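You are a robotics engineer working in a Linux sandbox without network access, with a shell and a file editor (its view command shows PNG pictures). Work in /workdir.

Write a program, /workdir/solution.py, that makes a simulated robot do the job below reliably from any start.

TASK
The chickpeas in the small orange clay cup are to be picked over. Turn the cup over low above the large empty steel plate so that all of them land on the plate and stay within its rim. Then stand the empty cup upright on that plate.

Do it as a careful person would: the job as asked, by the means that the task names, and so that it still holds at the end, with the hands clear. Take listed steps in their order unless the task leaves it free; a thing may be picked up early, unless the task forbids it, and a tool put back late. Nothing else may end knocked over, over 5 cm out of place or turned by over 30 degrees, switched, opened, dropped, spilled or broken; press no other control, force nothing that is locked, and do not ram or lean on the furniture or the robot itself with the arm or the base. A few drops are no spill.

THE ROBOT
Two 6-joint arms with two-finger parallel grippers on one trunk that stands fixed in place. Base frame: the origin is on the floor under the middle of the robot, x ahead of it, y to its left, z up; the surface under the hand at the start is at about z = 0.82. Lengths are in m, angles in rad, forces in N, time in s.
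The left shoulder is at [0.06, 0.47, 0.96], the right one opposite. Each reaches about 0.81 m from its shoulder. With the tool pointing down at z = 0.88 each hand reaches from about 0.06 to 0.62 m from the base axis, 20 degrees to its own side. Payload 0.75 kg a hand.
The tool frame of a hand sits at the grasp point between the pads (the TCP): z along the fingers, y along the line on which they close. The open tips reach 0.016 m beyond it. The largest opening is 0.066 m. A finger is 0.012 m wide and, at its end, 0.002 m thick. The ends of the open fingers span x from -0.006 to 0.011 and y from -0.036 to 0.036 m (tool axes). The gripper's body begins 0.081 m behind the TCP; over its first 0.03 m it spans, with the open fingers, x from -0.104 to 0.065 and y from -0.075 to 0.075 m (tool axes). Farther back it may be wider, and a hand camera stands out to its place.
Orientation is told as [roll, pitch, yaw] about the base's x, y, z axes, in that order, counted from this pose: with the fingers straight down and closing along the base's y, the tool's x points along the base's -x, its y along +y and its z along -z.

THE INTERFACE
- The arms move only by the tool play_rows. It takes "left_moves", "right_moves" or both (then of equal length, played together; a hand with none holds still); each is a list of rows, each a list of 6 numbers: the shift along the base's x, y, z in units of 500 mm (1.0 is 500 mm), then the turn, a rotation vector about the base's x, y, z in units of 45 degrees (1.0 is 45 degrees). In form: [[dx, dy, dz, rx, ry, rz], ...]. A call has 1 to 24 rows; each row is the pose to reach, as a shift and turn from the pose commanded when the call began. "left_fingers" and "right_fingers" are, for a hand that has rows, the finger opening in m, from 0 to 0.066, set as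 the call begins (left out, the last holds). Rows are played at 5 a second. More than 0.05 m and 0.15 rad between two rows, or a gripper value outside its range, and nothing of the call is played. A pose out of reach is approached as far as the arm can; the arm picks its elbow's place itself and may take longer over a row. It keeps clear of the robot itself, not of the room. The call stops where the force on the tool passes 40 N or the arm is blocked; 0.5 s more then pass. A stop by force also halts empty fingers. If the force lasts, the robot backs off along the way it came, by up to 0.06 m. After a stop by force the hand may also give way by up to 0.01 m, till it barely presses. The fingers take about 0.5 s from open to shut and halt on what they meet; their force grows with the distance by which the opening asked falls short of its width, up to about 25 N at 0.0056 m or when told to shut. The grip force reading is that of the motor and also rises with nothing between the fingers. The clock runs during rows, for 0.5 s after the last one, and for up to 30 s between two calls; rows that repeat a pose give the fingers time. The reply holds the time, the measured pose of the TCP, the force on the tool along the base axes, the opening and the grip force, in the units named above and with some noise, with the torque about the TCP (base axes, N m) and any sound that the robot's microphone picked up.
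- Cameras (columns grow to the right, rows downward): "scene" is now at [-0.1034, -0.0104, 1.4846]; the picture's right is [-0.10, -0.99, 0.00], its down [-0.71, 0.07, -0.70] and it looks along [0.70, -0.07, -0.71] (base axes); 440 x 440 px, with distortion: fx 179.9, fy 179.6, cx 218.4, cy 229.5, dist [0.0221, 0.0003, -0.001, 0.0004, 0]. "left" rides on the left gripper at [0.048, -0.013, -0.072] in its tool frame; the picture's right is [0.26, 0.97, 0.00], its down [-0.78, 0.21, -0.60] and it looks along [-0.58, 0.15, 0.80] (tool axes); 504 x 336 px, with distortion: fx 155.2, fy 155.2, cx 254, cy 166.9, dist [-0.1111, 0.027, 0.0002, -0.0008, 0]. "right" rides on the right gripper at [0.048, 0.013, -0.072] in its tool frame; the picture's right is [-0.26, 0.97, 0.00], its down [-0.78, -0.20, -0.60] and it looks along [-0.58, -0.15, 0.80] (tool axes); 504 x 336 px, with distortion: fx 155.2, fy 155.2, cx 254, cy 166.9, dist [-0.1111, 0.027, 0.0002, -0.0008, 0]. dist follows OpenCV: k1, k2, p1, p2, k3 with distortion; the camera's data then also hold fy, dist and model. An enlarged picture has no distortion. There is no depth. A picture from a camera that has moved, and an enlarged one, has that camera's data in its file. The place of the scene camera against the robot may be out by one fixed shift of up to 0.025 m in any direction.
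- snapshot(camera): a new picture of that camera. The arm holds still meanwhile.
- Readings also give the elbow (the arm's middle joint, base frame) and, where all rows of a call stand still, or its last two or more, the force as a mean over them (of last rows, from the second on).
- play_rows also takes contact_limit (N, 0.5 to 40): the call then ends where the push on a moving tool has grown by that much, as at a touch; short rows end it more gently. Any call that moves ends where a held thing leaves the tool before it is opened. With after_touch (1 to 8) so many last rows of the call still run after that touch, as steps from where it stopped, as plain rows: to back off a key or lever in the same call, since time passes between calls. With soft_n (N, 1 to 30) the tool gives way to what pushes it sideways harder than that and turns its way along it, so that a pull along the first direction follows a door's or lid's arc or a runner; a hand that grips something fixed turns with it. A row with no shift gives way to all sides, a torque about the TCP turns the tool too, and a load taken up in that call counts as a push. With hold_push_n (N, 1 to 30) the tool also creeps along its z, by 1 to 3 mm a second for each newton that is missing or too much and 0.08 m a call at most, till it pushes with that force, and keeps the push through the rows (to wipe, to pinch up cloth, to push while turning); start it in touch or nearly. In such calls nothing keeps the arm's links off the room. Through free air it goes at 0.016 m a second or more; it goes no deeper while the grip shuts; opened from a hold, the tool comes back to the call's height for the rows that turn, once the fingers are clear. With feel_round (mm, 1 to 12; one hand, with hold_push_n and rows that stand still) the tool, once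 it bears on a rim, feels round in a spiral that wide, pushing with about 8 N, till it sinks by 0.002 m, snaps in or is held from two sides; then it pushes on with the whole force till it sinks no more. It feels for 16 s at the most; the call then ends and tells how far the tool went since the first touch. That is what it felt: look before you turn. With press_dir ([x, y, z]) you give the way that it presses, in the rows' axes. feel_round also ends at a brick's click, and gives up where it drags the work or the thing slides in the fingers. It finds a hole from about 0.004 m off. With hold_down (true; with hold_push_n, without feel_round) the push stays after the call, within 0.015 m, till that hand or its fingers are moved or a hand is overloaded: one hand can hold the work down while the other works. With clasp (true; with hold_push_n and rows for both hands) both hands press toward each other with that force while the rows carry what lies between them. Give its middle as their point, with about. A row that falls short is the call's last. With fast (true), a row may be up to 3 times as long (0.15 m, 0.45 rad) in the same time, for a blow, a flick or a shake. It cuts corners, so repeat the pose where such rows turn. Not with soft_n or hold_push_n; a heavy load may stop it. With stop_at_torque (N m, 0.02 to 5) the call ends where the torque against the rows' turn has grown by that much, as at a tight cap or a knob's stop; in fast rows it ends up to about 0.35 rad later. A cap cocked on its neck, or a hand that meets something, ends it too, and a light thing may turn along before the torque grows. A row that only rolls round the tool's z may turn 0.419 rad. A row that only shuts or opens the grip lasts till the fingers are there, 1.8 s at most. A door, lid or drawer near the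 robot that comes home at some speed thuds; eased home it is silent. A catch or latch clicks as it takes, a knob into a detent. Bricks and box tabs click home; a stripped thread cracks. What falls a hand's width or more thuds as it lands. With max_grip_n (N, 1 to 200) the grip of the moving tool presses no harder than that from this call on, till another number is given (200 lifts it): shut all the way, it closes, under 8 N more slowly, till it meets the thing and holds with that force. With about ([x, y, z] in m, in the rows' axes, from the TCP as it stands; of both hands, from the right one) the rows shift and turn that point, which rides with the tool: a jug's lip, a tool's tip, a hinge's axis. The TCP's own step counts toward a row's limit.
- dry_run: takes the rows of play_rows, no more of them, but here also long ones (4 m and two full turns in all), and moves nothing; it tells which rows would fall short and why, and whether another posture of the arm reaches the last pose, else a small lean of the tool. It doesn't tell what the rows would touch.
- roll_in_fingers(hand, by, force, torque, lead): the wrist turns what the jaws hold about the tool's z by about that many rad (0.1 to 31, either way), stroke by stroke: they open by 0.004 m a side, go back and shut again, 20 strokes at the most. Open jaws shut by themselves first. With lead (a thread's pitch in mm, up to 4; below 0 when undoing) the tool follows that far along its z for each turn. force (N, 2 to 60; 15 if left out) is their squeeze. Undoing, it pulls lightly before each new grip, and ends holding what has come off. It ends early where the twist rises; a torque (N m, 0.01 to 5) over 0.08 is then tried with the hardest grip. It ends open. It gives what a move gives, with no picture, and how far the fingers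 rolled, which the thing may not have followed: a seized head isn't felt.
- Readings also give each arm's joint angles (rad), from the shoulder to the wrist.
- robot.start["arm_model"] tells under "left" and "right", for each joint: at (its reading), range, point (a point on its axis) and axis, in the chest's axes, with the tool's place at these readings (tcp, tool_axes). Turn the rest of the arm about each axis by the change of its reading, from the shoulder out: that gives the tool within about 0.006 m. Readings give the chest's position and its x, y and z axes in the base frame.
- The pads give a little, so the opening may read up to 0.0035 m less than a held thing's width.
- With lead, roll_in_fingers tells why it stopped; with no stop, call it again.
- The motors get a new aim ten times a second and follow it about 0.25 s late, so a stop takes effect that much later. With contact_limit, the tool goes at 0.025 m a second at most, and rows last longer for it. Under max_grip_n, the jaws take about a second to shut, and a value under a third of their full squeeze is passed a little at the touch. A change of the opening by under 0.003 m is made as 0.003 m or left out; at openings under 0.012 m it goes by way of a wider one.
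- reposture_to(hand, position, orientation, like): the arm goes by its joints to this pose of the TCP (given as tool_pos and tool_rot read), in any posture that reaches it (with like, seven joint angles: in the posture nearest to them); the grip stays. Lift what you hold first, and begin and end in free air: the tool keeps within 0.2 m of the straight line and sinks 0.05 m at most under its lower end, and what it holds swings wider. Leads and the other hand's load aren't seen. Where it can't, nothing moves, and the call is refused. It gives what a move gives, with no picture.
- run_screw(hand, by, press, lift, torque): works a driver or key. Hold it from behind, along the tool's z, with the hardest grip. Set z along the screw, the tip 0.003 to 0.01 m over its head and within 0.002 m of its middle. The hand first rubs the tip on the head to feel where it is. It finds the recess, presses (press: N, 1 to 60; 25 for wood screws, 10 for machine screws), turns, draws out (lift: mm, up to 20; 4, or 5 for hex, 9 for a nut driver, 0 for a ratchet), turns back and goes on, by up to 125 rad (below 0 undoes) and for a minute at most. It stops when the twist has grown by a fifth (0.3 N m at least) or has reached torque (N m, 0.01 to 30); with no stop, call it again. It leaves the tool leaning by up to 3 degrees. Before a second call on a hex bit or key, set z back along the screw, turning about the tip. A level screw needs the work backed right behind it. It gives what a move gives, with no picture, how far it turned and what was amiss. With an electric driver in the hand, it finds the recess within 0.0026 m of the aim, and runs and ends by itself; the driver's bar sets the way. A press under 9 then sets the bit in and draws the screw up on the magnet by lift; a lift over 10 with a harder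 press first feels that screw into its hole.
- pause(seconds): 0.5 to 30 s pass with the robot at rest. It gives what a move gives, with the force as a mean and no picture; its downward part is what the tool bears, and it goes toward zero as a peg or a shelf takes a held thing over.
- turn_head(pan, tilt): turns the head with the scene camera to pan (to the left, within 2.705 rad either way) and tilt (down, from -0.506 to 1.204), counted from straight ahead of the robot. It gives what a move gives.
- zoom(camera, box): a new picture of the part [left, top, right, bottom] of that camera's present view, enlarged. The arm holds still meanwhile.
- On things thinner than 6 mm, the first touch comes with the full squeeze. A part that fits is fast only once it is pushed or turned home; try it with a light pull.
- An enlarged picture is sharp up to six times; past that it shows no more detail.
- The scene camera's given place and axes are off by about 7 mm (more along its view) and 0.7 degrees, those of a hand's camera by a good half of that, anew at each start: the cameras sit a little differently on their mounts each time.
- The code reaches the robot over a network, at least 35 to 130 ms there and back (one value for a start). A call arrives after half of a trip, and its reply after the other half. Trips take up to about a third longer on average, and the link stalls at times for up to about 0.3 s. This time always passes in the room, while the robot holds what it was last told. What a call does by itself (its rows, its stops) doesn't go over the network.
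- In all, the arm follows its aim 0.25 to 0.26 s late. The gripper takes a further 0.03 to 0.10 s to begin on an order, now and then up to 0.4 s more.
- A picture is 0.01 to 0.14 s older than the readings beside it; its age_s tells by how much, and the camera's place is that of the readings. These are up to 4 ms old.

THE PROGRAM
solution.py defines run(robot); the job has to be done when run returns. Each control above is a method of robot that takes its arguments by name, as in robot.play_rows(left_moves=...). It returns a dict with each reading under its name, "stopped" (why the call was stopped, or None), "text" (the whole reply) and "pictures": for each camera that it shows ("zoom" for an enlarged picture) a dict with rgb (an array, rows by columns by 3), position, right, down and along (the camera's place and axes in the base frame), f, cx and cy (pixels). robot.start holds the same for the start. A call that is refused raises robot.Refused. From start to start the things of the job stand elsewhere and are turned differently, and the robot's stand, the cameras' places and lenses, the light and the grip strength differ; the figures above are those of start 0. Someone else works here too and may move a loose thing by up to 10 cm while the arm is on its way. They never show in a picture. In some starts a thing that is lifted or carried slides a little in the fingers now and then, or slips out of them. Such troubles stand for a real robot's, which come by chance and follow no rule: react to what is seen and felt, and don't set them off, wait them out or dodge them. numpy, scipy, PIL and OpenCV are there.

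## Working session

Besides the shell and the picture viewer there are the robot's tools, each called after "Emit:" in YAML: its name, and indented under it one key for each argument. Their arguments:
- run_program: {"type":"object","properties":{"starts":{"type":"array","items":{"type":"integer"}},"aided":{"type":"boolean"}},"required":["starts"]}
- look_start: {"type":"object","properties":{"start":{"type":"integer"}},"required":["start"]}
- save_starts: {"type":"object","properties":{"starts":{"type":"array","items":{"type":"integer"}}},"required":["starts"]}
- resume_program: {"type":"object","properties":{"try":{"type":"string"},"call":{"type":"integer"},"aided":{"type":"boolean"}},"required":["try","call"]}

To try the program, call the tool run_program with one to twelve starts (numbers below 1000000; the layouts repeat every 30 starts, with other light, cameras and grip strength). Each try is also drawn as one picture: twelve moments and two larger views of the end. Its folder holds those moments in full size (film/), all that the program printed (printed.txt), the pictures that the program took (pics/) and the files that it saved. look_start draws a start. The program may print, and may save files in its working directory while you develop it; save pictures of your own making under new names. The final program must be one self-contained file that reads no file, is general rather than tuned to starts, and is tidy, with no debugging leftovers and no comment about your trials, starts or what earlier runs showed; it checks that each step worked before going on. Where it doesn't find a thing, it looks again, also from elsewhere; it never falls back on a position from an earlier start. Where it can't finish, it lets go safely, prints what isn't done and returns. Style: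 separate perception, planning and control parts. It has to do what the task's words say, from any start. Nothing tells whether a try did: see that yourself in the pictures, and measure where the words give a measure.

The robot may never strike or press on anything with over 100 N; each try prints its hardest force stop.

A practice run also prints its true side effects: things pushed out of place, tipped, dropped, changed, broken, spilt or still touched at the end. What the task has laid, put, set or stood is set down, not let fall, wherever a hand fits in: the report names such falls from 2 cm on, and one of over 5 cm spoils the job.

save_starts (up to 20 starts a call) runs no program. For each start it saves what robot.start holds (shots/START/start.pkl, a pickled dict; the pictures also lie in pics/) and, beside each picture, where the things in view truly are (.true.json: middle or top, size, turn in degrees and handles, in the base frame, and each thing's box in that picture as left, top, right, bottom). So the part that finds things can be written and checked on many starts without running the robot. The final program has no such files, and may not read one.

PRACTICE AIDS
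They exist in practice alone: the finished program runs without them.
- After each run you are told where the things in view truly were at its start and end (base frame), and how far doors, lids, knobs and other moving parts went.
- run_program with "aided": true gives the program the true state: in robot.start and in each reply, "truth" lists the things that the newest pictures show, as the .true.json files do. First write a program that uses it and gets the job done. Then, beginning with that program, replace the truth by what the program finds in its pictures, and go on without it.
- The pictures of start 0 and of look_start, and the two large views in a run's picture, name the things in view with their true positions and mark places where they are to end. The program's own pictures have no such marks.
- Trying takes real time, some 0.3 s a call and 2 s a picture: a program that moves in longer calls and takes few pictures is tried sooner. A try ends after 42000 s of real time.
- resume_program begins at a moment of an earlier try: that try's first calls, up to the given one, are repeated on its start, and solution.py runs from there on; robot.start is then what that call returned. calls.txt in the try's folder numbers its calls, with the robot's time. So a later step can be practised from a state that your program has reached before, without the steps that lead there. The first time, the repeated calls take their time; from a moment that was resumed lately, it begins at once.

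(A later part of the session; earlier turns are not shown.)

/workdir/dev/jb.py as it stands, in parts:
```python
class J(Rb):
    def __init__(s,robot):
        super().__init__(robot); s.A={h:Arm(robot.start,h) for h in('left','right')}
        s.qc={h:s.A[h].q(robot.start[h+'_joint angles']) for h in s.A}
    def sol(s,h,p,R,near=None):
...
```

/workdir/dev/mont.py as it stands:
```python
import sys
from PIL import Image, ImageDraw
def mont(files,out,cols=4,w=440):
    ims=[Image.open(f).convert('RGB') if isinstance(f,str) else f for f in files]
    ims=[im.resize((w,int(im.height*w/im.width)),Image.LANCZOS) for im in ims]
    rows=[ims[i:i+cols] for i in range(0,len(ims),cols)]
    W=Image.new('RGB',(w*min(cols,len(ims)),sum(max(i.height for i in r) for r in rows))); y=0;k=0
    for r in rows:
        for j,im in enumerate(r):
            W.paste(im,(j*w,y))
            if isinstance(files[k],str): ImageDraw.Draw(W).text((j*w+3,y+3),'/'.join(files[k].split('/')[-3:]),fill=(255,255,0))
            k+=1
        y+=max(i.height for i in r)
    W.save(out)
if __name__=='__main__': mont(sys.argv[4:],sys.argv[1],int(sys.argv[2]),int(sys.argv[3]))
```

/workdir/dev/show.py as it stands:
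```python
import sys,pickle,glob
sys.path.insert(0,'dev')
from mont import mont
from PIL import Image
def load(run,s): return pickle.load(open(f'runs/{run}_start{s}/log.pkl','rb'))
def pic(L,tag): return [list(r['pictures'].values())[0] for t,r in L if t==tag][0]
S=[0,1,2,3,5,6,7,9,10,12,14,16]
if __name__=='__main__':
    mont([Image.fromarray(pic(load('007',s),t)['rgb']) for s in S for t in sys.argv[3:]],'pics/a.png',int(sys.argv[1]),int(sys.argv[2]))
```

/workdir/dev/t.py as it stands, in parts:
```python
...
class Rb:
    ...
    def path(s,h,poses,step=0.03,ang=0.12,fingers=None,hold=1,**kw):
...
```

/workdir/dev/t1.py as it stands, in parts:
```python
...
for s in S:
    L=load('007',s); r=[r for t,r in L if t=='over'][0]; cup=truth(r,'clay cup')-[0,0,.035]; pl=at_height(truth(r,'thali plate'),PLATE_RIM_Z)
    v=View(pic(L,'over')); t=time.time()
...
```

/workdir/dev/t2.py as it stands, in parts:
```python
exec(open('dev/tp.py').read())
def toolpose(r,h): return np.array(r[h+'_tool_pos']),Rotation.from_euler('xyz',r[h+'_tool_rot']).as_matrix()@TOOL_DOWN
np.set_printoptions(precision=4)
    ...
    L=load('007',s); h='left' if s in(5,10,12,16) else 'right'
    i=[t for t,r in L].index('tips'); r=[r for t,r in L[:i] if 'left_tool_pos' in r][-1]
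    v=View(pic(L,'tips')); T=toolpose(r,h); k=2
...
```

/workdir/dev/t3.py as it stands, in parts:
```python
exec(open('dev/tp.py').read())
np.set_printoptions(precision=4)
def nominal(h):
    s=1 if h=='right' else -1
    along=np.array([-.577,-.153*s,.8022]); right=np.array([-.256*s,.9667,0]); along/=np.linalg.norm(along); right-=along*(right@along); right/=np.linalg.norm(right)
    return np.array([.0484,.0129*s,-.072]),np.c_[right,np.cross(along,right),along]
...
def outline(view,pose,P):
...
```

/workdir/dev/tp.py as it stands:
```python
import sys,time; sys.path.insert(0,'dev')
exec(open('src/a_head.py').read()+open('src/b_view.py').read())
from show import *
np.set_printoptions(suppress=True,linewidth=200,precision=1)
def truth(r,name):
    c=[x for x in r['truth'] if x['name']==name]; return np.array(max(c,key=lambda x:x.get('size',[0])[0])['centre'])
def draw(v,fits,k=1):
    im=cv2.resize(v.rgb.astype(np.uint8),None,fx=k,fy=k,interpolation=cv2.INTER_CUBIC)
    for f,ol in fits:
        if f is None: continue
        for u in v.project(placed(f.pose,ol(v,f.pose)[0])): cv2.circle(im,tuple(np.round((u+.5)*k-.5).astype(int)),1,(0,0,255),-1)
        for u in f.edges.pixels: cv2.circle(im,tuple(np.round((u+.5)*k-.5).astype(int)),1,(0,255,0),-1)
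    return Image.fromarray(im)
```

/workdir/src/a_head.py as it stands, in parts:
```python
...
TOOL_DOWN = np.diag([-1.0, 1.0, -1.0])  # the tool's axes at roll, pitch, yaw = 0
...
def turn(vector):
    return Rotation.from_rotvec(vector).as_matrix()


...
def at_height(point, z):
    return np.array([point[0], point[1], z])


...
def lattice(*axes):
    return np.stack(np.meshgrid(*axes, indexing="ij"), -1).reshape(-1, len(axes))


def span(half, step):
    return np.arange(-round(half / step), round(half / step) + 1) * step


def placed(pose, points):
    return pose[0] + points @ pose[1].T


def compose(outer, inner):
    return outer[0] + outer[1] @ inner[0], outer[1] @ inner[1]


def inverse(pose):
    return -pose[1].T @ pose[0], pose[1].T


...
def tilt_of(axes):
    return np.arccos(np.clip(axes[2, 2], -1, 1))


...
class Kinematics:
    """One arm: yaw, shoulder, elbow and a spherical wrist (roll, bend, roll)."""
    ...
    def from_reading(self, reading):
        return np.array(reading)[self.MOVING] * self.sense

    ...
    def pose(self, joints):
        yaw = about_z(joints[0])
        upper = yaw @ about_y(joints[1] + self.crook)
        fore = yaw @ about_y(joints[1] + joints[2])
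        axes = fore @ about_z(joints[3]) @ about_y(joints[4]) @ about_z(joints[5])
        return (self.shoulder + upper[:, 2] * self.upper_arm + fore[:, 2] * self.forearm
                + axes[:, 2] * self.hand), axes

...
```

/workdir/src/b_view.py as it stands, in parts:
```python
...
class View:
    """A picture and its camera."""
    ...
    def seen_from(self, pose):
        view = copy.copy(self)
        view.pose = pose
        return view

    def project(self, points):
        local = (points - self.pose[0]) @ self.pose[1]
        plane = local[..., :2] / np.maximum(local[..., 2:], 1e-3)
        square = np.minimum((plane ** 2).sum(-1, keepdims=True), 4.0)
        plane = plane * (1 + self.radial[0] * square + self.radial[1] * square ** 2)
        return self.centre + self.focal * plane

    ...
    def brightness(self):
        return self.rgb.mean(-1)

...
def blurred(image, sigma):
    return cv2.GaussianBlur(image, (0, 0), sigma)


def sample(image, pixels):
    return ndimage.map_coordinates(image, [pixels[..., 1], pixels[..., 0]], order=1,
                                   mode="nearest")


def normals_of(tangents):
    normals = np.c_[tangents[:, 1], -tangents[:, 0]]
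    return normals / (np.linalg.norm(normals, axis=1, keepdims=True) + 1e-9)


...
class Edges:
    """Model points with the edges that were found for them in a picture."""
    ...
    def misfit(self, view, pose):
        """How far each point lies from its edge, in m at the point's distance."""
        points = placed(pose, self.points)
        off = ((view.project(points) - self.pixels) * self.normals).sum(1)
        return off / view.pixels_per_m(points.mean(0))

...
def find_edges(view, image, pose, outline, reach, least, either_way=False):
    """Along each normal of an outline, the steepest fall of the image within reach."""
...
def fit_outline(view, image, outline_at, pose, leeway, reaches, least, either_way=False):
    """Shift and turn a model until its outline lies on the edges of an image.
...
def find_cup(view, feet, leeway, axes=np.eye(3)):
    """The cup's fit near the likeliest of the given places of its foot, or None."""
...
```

```bash
cd /workdir && cat > dev/t4.py <<'E'
__name__='x'
exec(open('dev/t3.py').read())
from scipy.sparse import lil_matrix
I3=np.eye(3)
def model(P):
    return np.array([[P[0],P[1],-.03],[P[2],P[3],P[8]],[P[2],P[6],P[8]],[P[4],P[6],P[8]],[P[5],P[7],-.03]])
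P=np.array([.022,.046,.011,.034,-.0006,-.0086,.033,.033,.016]); P0=P.copy(); NP=9
def findm(v,im,P):
    pts,nn=outline(v,(np.zeros(3),I3),P)
    sh=lattice(*[span(.012,.0015)]*3)
    px=v.project(pts+sh[:,None]); like=np.clip(sample(im,px+2.5*nn)-sample(im,px-2.5*nn),-.2,.5).mean(1)
    return fit_outline(v,-im,lambda vv,pp:outline(vv,pp,P),(sh[like.argmax()],I3),(.004,)*3+(.007,)*3,(.003,.002,.001),.08),like.max()
for it in range(3):
    fits=[]
    for s,h,v,im,n in data:
        v=v.seen_from(nominal(h)); f,l=findm(v,im,P); fits.append((s,h,v,f,l,n))
    good=[x for x in fits if x[3].support>.5]
    print(it,len(good),np.mean([x[3].support for x in fits]))
    obs=[]
    for s,h,v,f,l,n in good:
        im=[d[3] for d in data if d[0]==s and d[1]==h][0]
        o=outline(v,f.pose,P); e=find_edges(v,-im,f.pose,o,.002,.08)
        idx=[np.argmin(np.linalg.norm(o[0]-p,axis=1)) for p in e.points]; obs.append((v,idx,e,f,.0002 if n==3 else .0006))
    def pts_of(P):
        out=[]
        for side in(1,-1):
            C=model(P)*[1,side,1]
            for a,b,n in((0,1,14),(2,3,5),(3,4,14)):
                k=((np.arange(n)+1)/(n+1))[:,None]; out.append(C[a]*(1-k)+C[b]*k)
        return np.concatenate(out)
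    def res(x):
        pts=pts_of(x[:NP]); r=[(x[:NP]-P0)/.01]
        for i,(v,idx,e,f,sc) in enumerate(obs):
            m=x[NP+6*i:NP+6+6*i]; pose=(m[:3],turn(m[3:]))
            off=Edges(pts[idx],e.normals,e.pixels).misfit(v,pose)/sc
            r+=[np.sign(off)*np.sqrt(np.log1p(off**2)),m/([.004]*3+[.005]*3)]
        return np.concatenate(r)
    x0=np.r_[P,np.concatenate([np.r_[o[3].pose[0],Rotation.from_matrix(o[3].pose[1]).as_rotvec()] for o in obs])]
    for k in range(12):
        r0=res(x0); J=np.zeros((len(r0),len(x0)))
        for j in range(NP): x=x0.copy(); x[j]+=1e-6; J[:,j]=(res(x)-r0)/1e-6
        for j in range(6):
            x=x0.copy(); x[NP+j::6]+=1e-6; d=(res(x)-r0)/1e-6; a=NP
            for i,o in enumerate(obs): b=a+len(o[1])+6; J[a:b,NP+6*i+j]=d[a:b]; a=b
        x0=x0-.6*np.linalg.lstsq(J,r0,rcond=None)[0]
    P=x0[:NP]; M=x0[NP:].reshape(-1,6)
    print(P,'cost',(res(x0)**2).sum()/len(obs),'mean',M.mean(0)*1000,'sd',M.std(0)*1000)
for s,h,v,f,l,n in fits:
    if n==3: print(s,h,n,round(l,2),round(f.support,2),np.round(f.pose[0]*1000,1),np.round(np.degrees(Rotation.from_matrix(f.pose[1]).as_rotvec()),2),round(f.edges.misfit(v,f.pose).std()*1000,2))
E
time python dev/t4.py
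```

```text
0 40 0.7878787878787878
[ 0.0333  0.0053  0.0362  0.0101  0.0334  0.0353  0.0094  0.0106 -0.0457] cost 18.138156474335936 mean [ 0.5284 -0.0154 -1.9803  0.2205  0.0848 -0.4799] sd [1.1183 9.1523 1.2552 0.9    0.7691 1.3381]
1 33 0.6390151515151515
[ 0.0377 -0.0036  0.0424  0.005   0.0412  0.0436  0.0046  0.0063 -0.057 ] cost 48.751001049312286 mean [ 0.811  -1.0972 -0.5595  0.0087  0.0067 -0.2519] sd [2.7078 7.2006 3.7824 2.1635 2.0116 1.0894]
2 40 0.6909090909090909
[ 0.0325 -0.0079  0.0397  0.0024  0.0387  0.0416  0.0033  0.005  -0.0665] cost 66.07943842138481 mean [ 0.7308  0.222  -0.7475  0.2738  0.0733  0.0281] sd [3.183  2.9142 3.0187 1.7767 2.2082 0.9181]
0 right 3 0.18 0.68 [-7.6 -9.  -8.6] [-0.2  -0.26 -0.05] 0.49
1 right 3 0.19 0.7 [-8.2 -9.3 -8.9] [-0.17 -0.15 -0.02] 0.48
2 right 3 0.16 0.62 [ -8.   -3.1 -10.8] [0.13 0.06 0.04] 0.59
3 right 3 0.14 0.67 [-9.4 -4.4 -5.3] [0.27 0.2  0.01] 0.49
5 left 3 0.16 0.65 [-10.2   8.5  -9. ] [ 0.16 -0.19 -0.02] 0.55
6 right 3 0.12 0.59 [-10.6  -8.6 -10.8] [-0.19 -0.24 -0.01] 0.47
7 right 3 0.17 0.71 [-10.7  -8.6  -8.2] [-0.07 -0.1  -0.01] 0.57
9 right 3 0.17 0.67 [-8.8 -8.8 -6. ] [-0.29 -0.31 -0.  ] 0.5
10 left 3 0.18 0.67 [ -7.4   7.9 -10.7] [ 0.09 -0.12  0.  ] 0.47
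12 left 3 0.14 0.67 [-10.2   7.4 -10. ] [ 0.03 -0.06 -0.03] 0.49
14 right 3 0.13 0.59 [ -3.9  -1.3 -13.7] [ 0.18 -0.04  0.18] 0.51
16 left 3 0.16 0.67 [-9.5  8.9 -9.1] [ 0.15 -0.17  0.01] 0.5
real	0m46.385s
user	0m48.966s
sys	0m2.317s
```

```bash
cd /workdir && sed -i 's|r=\[(x\[:NP\]-P0)/.01\]|r=[(x[:NP]-P0)/[.01,.01,.01,.003,.01,.01,1e-5,.01,1e-5]]|; s|off=Edges(pts\[idx\],e.normals,e.pixels).misfit(v,pose)/sc|off=((v.project(placed(pose,pts[idx]))-e.pixels)*e.normals).sum(1)/1600/sc|' dev/t4.py && time python dev/t4.py
```

```text
0 40 0.7878787878787878
[ 0.0183  0.0509  0.008   0.0345 -0.0015 -0.0163  0.033   0.0366  0.016 ] cost 39.55121332400892 mean [ 0.1439 -0.1199 -3.3961  0.2138 -0.0119 -0.9512] sd [3.9368 2.2493 4.5404 2.9096 3.5655 3.3531]
1 40 0.8026515151515152
[ 0.0184  0.0527  0.008   0.0352 -0.0012 -0.0164  0.033   0.0369  0.016 ] cost 36.485926127004824 mean [ 0.1501  0.0363 -1.7292  0.3548  0.0194 -0.8747] sd [3.8094 2.2086 4.5071 3.0418 3.1199 3.541 ]
2 40 0.8121212121212121
[ 0.0182  0.0526  0.0076  0.0362 -0.0013 -0.0167  0.033   0.037   0.016 ] cost 34.87129234615577 mean [ 0.1532 -0.1206 -1.5266  0.4823  0.0334 -1.0248] sd [3.9773 2.2935 3.8165 3.0455 2.9712 3.5201]
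0 right 3 0.45 0.97 [ 6.1 -2.8 -2.8] [-0.01  0.21 -0.13] 0.1
1 right 3 0.46 1.0 [ 4.7 -2.8 -2.8] [ 0.41  0.16 -0.36] 0.13
2 right 3 0.44 0.92 [-2.4  4.5  0.6] [-0.08  0.28 -0.26] 0.19
3 right 3 0.45 1.0 [-1.8  4.1  5.2] [ 0.22 -0.16 -0.27] 0.11
5 left 3 0.44 0.98 [ 1.9 -1.8 -4.3] [ 0.2   0.09 -0.23] 0.12
6 right 3 0.46 0.95 [-0.2  2.  -3.3] [-0.09  0.18  0.23] 0.13
7 right 3 0.47 1.0 [-1.3 -2.  -2.1] [ 0.25 -0.1  -0.52] 0.15
9 right 3 0.46 1.0 [5.  0.2 2. ] [-0.02  0.21 -0.14] 0.1
10 left 3 0.39 1.0 [ 5.6  0.7 -7. ] [ 0.22  0.32 -0.06] 0.13
12 left 3 0.45 1.0 [-2.7 -0.1  0.7] [0.06 0.06 0.03] 0.11
14 right 3 0.46 0.98 [-3.8 -3.2  6.1] [-0.04 -0.15  0.12] 0.12
16 left 3 0.39 1.0 [ 3.6 -1.1 -3.9] [ 0.24  0.34 -0.39] 0.16
real	0m43.286s
user	0m46.085s
sys	0m2.426s
```

```bash
cd /workdir && python - <<'E'
import sys; sys.path.insert(0,'dev')
from show import *
ims=[]
for s in (4,8,19):
    L=load('006',s); P=[(t,list(r['pictures'].values())[0]) for t,r in L if t=='hz']
    print(s,len(P),[t for t,r in L])
    ims+=[Image.fromarray(P[i][1]['rgb']) for i in (0,1,2,len(P)//2,-1)]
mont(ims,'pics/a.png',5,400)
L=load('005',4)
P=[(i,t,k,v) for i,(t,r) in enumerate(L) for k,v in r.get('pictures',{}).items()]
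print([(i,t,k) for i,t,k,v in P])
mont([Image.fromarray(v['rgb']) for i,t,k,v in P[-15:]],'pics/b.png',5,400)
E
```

```text
4 7 ['start', 'rep', 'rep', 'snap', 'move', 'snap', 'hz', 'move', 'snap', 'hz', 'move', 'move', 'hz', 'move', 'hz', 'move', 'hz', 'move', 'snap', 'hz', 'move', 'move', 'move', 'move', 'move', 'move', 'move', 'move', 'move', 'move', 'move', 'move', 'move', 'move', 'move', 'move', 'move', 'move', 'move', 'move', 'move', 'move', 'move', 'move', 'move', 'move', 'move', 'move', 'move', 'move', 'move', 'move', 'move', 'move', 'move', 'move', 'move', 'move', 'move', 'move', 'move', 'move', 'move', 'move', 'move', 'move', 'move', 'move', 'move', 'move', 'move', 'move', 'move', 'move', 'move', 'hz']
8 7 ['start', 'rep', 'rep', 'snap', 'move', 'snap', 'hz', 'move', 'snap', 'hz', 'move', 'hz', 'move', 'hz', 'move', 'hz', 'move', 'snap', 'hz', 'move', 'move', 'move', 'move', 'move', 'move', 'move', 'move', 'move', 'move', 'move', 'move', 'move', 'move', 'move', 'move', 'move', 'move', 'move', 'move', 'move', 'move', 'move', 'move', 'move', 'move', 'move', 'move', 'move', 'move', 'move', 'move', 'move', 'move', 'move', 'move', 'move', 'move', 'move', 'move', 'move', 'move', 'move', 'move', 'move', 'move', 'move', 'move', 'move', 'move', 'move', 'move', 'move', 'move', 'move', 'hz']
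19 7 ['start', 'rep', 'rep', 'snap', 'move', 'snap', 'hz', 'move', 'snap', 'hz', 'move', 'hz', 'move', 'hz', 'move', 'hz', 'move', 'snap', 'hz', 'move', 'move', 'move', 'move', 'move', 'move', 'move', 'move', 'move', 'move', 'move', 'move', 'move', 'move', 'move', 'move', 'move', 'move', 'move', 'move', 'move', 'move', 'move', 'move', 'move', 'move', 'move', 'move', 'move', 'move', 'move', 'move', 'move', 'move', 'move', 'move', 'move', 'move', 'move', 'move', 'move', 'move', 'move', 'move', 'move', 'move', 'move', 'move', 'move', 'move', 'move', 'move', 'move', 'move', 'move', 'hz']
[(0, 'start', 'scene'), (0, 'start', 'right'), (0, 'start', 'left'), (3, 'hz', 'zoom'), (5, 'snap', 'right'), (6, 'hz', 'zoom'), (8, 'snap', 'right'), (9, 'hz', 'zoom'), (11, 'hz', 'zoom'), (13, 'hz', 'zoom'), (14, 'zoom', 'zoom'), (16, 'hz', 'zoom'), (17, 'zoom', 'zoom'), (19, 'hz', 'zoom'), (21, 'hz', 'zoom'), (22, 'zoom', 'zoom'), (24, 'zoom', 'zoom'), (26, 'zoom', 'zoom'), (28, 'zoom', 'zoom'), (30, 'zoom', 'zoom'), (32, 'zoom', 'zoom'), (34, 'zoom', 'zoom'), (36, 'zoom', 'zoom'), (38, 'zoom', 'zoom'), (39, 'hz', 'zoom'), (42, 'hz', 'zoom'), (43, 'snap', 'right'), (45, 'zoom', 'zoom'), (46, 'snap', 'right')]
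```

View /workdir/pics/a.png

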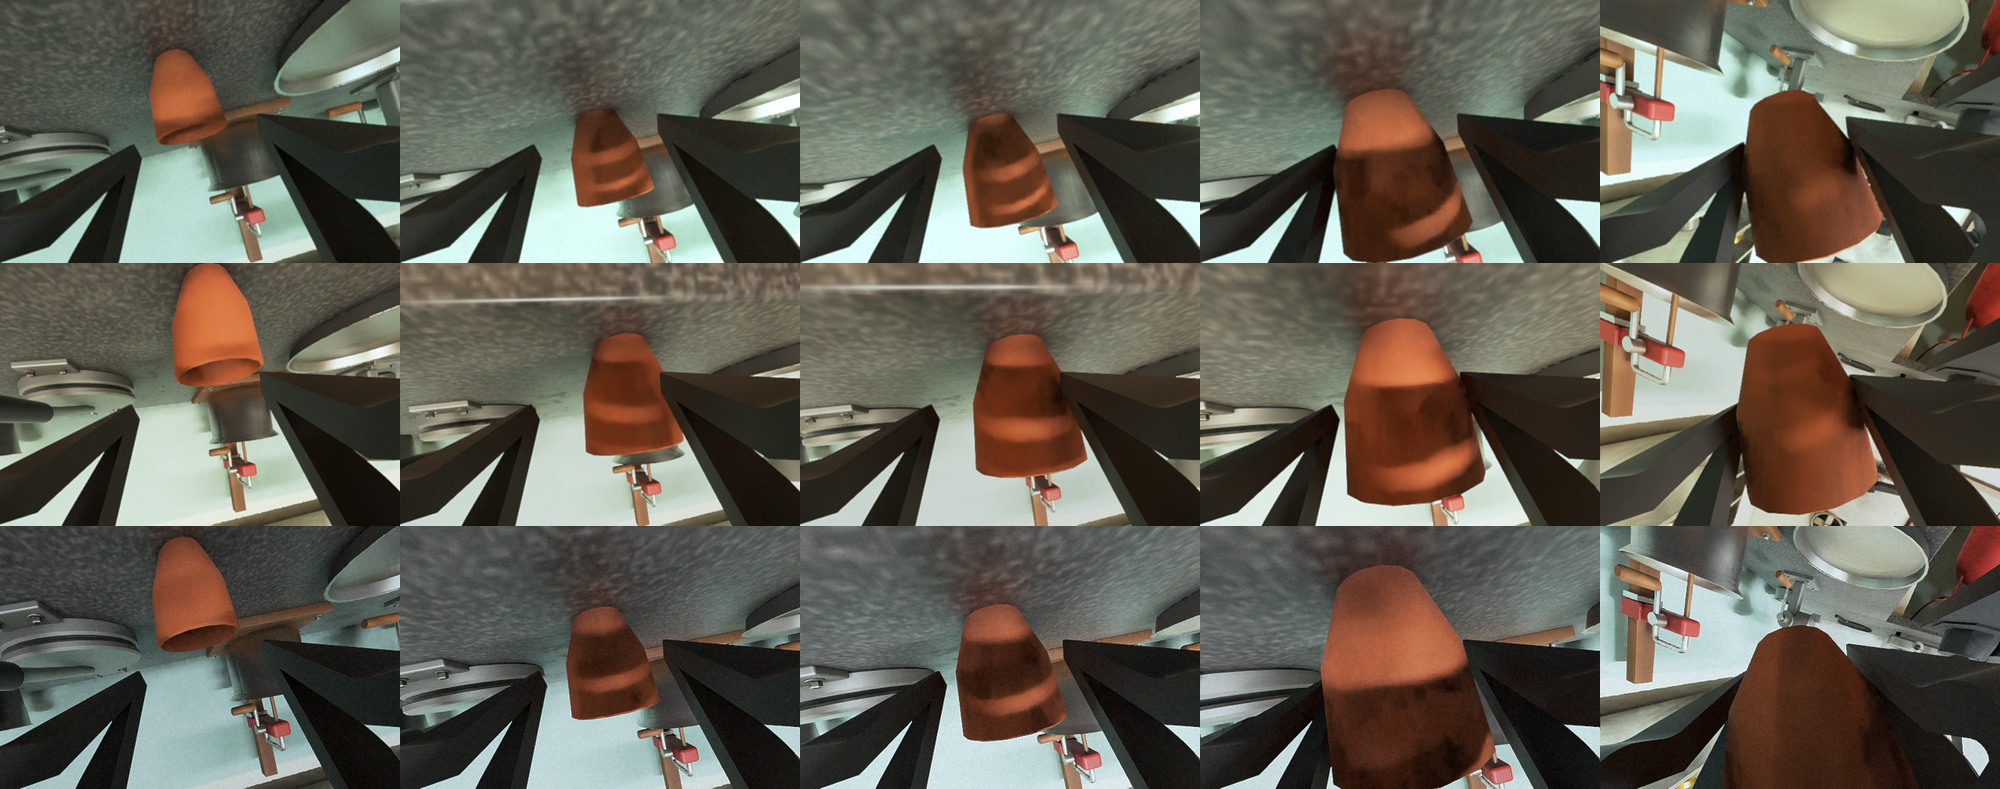

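View /workdir/pics/b.png

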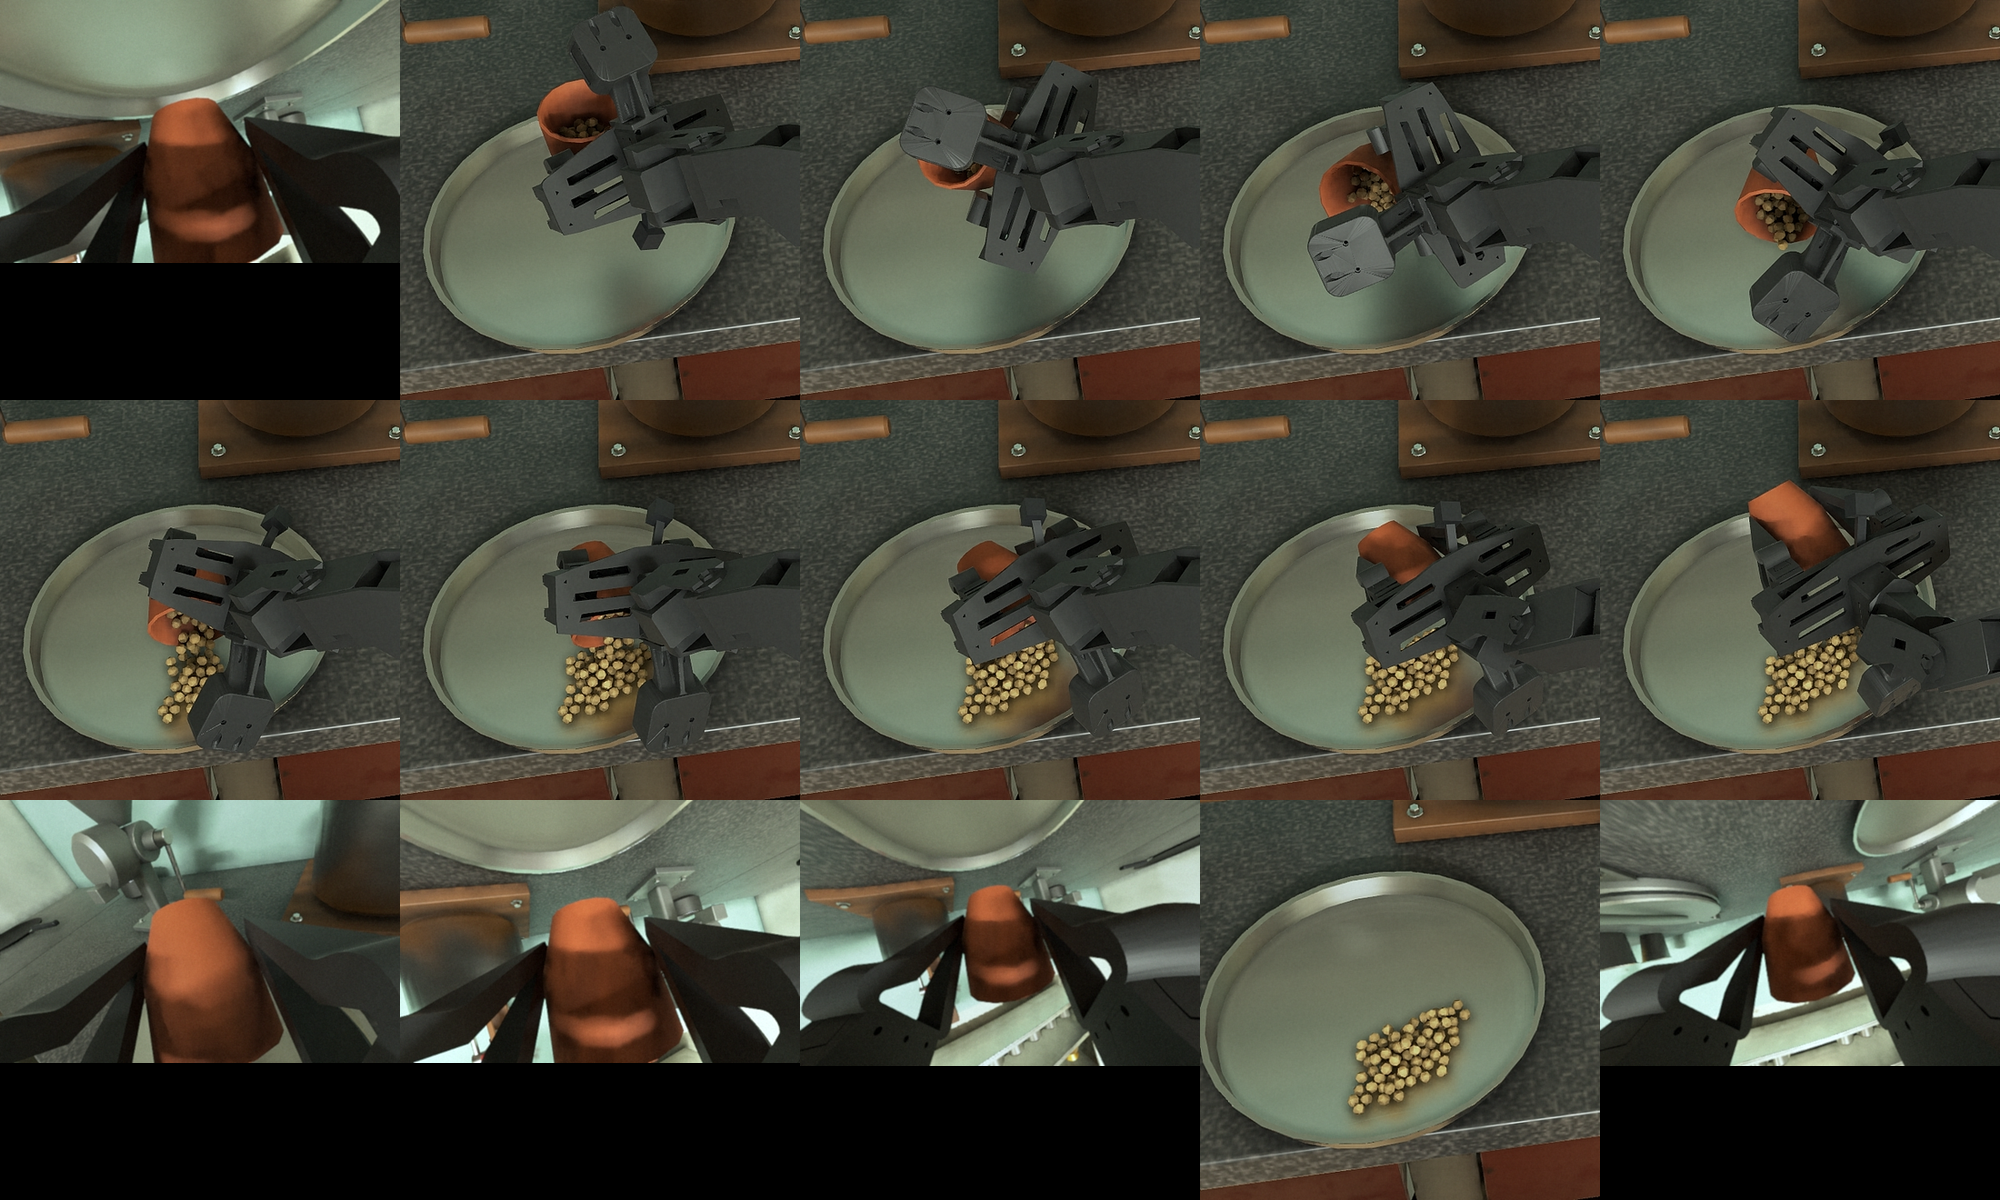

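```bash
cd /workdir && cat > src/c_hand.py <<'E'
FINGER_EDGES = np.array([  # an open finger's silhouette from the hand camera, in tool axes
    [[0.018, 0.0526, -0.031], [0.008, 0.036, 0.015]],
    [[0.008, 0.033, 0.015], [-0.001, 0.033, 0.015]],
    [[-0.001, 0.033, 0.015], [-0.0167, 0.037, -0.031]]])


def finger_outline(view, pose):
    points, normals = [], []
    for side in (1, -1):
        for (first, last), count in zip(FINGER_EDGES * [1, side, 1], (14, 5, 14)):
            along = np.linspace(first, last, count + 2)
            pixels = view.project(placed(pose, along))
            points.append(along[1:-1])
            normals.append(-side * normals_of(pixels[2:] - pixels[:-2]))
    return np.concatenate(points), np.concatenate(normals)


def find_mount(views, nominal):
    """The camera's true pose on the tool, from the open fingers in pictures with
    different backgrounds, or None."""
    view = views[0].seen_from(nominal)
    shade = np.mean([np.log(blurred(each.brightness(), 0.6) + 15) for each in views], axis=0)
    points, normals = finger_outline(view, (np.zeros(3), np.eye(3)))
    shifts = lattice(*[span(0.0135, 0.0015)] * 3)
    pixels = view.project(points + shifts[:, None])
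    contrast = sample(shade, pixels + 2.5 * normals) - sample(shade, pixels - 2.5 * normals)
    best = shifts[np.clip(contrast, -0.2, 0.5).mean(1).argmax()]
    fit = fit_outline(view, -shade, finger_outline, (best, np.eye(3)), [0.004] * 3 + [0.005] * 3,
                      (0.003, 0.002, 0.001), least=0.08)
    return compose(inverse(fit.pose), nominal) if fit.support > 0.6 else None


@dataclass
class Sighting:
    """The standing cup as a hand camera saw it."""
    view: View
    joints: np.ndarray
    fit: Fit


def fit_joint_offsets(kinematics, mount, sightings):
    """The offsets of the joint readings with which all sightings show one cup that stands
    upright on one spot.  Gives them, the cup's foot and the misfit that is left."""
    doubt = np.radians([0.3, 1.0, 1.0, 1.5, 1.5, 1.5])
    guess = sightings[-1].fit.pose[0]

    def misfits(trial):
        foot = guess + [*trial[6:] * 0.01, 0.0]
        return [each.fit.edges.misfit(
            each.view.seen_from(compose(kinematics.pose(each.joints + trial[:6] * doubt), mount)),
            (foot, np.eye(3))) for each in sightings]

    best = least_squares(lambda trial: np.r_[np.concatenate(misfits(trial)) / 0.002, trial[:6]],
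                         np.zeros(8)).x
    return (best[:6] * doubt, guess + [*best[6:] * 0.01, 0.0],
            max(np.sqrt(np.mean(each ** 2)) for each in misfits(best)))


E
sed -i "s|open('src/b_view.py').read())|open('src/b_view.py').read()+open('src/c_hand.py').read())|" dev/tp.py
cat > dev/t5.py <<'E'
exec(open('dev/tp.py').read())
def toolpose(r,h): return np.array(r[h+'_tool_pos']),Rotation.from_euler('xyz',r[h+'_tool_rot']).as_matrix()@TOOL_DOWN
ims=[]
for s in S:
    L=load('007',s); h='left' if s in(5,10,12,16) else 'right'; kin=Kinematics(L[0][1],h)
    def rd(tag): i=[t for t,r in L].index(tag); return [r for t,r in L[:i] if 'left_tool_pos' in r][-1]
    cup=at_height(truth(L[0][1],'clay cup'),.82)
    noms=[compose(inverse(kin.pose(kin.from_reading(rd(t)[h+'_joint angles']))),View(pic(L,t)).pose) for t in 'ABC']
    t0=time.time()
    mount=find_mount([View(L[0][1]['pictures'][h]),View(pic(L,'A')),View(pic(L,'B'))],noms[1])
    off=np.zeros(6); sg=[]; guess=cup+[.02,-.015,0]; out=[]
    for t,rad in zip('ABC',(.08,.03,.02)):
        q=kin.from_reading(rd(t)[h+'_joint angles']); v=View(pic(L,t+'z')).seen_from(compose(kin.pose(q+off),mount))
        f=find_cup(v,guess+lattice(span(rad,rad/10),span(rad,rad/10),span(.02,.01)),(.02,.02,.02,.04,.04,0))
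        if f is None: out.append(t+' none'); continue
        ims.append(draw(v,[(f,cup_outline)]))
        d=f.pose[0]-guess; tl=np.degrees(tilt_of(f.pose[1])); rms=f.edges.misfit(v,f.pose).std()
        f.pose=(at_height(f.pose[0],.82),np.eye(3)); sg.append(Sighting(v,q,f))
        off,guess,m=fit_joint_offsets(kin,mount,sg)
        out.append(f'{t} {f.support:.2f} rms {rms*1000:.2f} d {d*1000} tilt {tl:.1f} mis {m*1000:.2f}')
    print(s,' | '.join(out),np.degrees(off),(guess-cup)*1000,np.ptp([n[0] for n in noms],axis=0)*1000,round(time.time()-t0,1))
mont(ims,'pics/a.png',6,330)
E
python dev/t5.py
```

```text
0 A 1.00 rms 0.22 d [-25.9  14.6   1.1] tilt 3.2 mis 0.32 | B 1.00 rms 0.26 d [6.1 3.5 3.4] tilt 1.8 mis 0.35 | C 1.00 rms 0.22 d [ 0.8  0.  -2.4] tilt 3.0 mis 0.50 [-0.  -0.4  0.8 -1.7 -1.  -2.2] [-0.5 -6.8  0. ] [1.  0.4 0.9] 1.2
1 A 1.00 rms 0.16 d [-20.8   6.2  -1.4] tilt 1.0 mis 0.18 | B 1.00 rms 0.25 d [ 3.3 10.4  5.1] tilt 2.0 mis 0.30 | C 1.00 rms 0.22 d [ 0.3 -0.1  0.3] tilt 3.2 mis 0.52 [-0.   0.6 -0.7  0.7 -0.2 -2.7] [ 1.  -1.1  0. ] [0.2 0.8 0.5] 1.2
2 A 1.00 rms 0.22 d [-15.9  10.2   5.4] tilt 2.3 mis 0.27 | B 1.00 rms 0.18 d [ 0.5 14.7  2.8] tilt 1.6 mis 0.48 | C 0.88 rms 0.34 d [ 2.5 -1.1 -1.1] tilt 3.0 mis 0.66 [-0.  -0.3  0.4  3.   0.6 -1.9] [-10.    6.6   0. ] [1.  0.4 0.6] 1.0
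3 A 1.00 rms 0.18 d [-23.6  12.6   0.9] tilt 0.2 mis 0.18 | B 1.00 rms 0.28 d [ 5.5 -0.4  2.8] tilt 1.2 mis 0.31 | C 1.00 rms 0.31 d [ 1.  -0.7 -1.5] tilt 3.1 mis 0.52 [-0.  -0.1  0.3  0.3 -0.7  0.3] [-1.1  0.2  0. ] [0.3 0.3 0.4] 1.0
5 A 1.00 rms 0.33 d [-16.6   9.1   6.7] tilt 4.0 mis 0.43 | B 1.00 rms 0.36 d [-8.2 -0.4 -2.3] tilt 0.4 mis 0.38 | C 0.81 rms 0.20 d [ 0.5 -0.5 -2.3] tilt 2.7 mis 0.41 [-0.  -0.5  0.8 -3.5  1.5 -1.7] [-16.8  -1.3   0. ] [1.3 0.8 0.4] 1.1
6 A 0.97 rms 0.25 d [-18.5  17.6   9.9] tilt 2.2 mis 0.27 | B 1.00 rms 0.24 d [-3.3  5.2 -6.3] tilt 0.6 mis 0.49 | C 0.97 rms 0.24 d [ 1.1 -0.3 -0.9] tilt 3.0 mis 0.56 [ 0.   0.3 -0.4  1.   2.2  0.3] [-9.   2.2  0. ] [1.2 0.3 1.8] 1.0
7 A 1.00 rms 0.19 d [-27.5   4.5  -4.8] tilt 2.0 mis 0.23 | B 1.00 rms 0.29 d [12.5 -5.9  5.9] tilt 2.7 mis 0.41 | C 0.99 rms 0.29 d [ 2.5 -1.2 -1.7] tilt 2.2 mis 0.53 [ 0.  -0.2  0.3  0.5 -2.5  1.9] [4.5 0.7 0. ] [0.4 0.7 0.7] 1.2
9 A 1.00 rms 0.18 d [-34.6   8.2  -5.3] tilt 4.2 mis 0.33 | B 1.00 rms 0.22 d [13.7 -8.5  6.4] tilt 1.4 mis 0.40 | C 1.00 rms 0.25 d [ 2.1 -0.7 -0.8] tilt 2.5 mis 0.49 [-0.   0.7 -0.6 -3.3 -2.4 -0.4] [ 12.1 -11.    0. ] [0.2 0.6 0.2] 1.1
10 A 1.00 rms 0.27 d [-21.9   7.1   8.7] tilt 1.7 mis 0.28 | B 0.99 rms 0.29 d [-4.5  1.5 -5.4] tilt 0.1 mis 0.31 | C 0.97 rms 0.28 d [-0.5 -0.8 -1.2] tilt 2.1 mis 0.53 [ 0.   0.2 -0.2  0.2  2.1 -1.6] [-6.6  2.6  0. ] [0.4 0.7 1.1] 1.1
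12 A 1.00 rms 0.25 d [-35.2  10.4   6.7] tilt 6.5 mis 0.50 | B 1.00 rms 0.25 d [10.5 10.9 -4.8] tilt 1.0 mis 0.29 | C 0.92 rms 0.27 d [ 0.5 -1.  -0.3] tilt 1.8 mis 0.40 [ 0.   0.9 -0.5  6.5  0.3 -1. ] [17.3 19.2  0. ] [0.2 0.6 1. ] 1.0
14 A 0.99 rms 0.33 d [-24.   14.2   2.8] tilt 0.2 mis 0.33 | B 1.00 rms 0.21 d [ 4.1 -4.7 -1.3] tilt 2.1 mis 0.39 | C 1.00 rms 0.25 d [ 2.1 -0.8 -0.1] tilt 2.1 mis 0.55 [ 0.   0.7 -0.6 -0.4 -0.1  1.2] [ 1.9 -0.8  0. ] [1.8 0.2 0.6] 1.0
16 A 1.00 rms 0.21 d [-30.4   6.3  10. ] tilt 4.3 mis 0.35 | B 1.00 rms 0.25 d [ 0.8  4.4 -5.2] tilt 0.7 mis 0.30 | C 1.00 rms 0.21 d [ 0.1 -0.8 -0.1] tilt 2.7 mis 0.48 [-0.   1.  -1.   3.3  1.6 -0.6] [2.6 9.1 0. ] [1.4 0.5 0.5] 1.0
```

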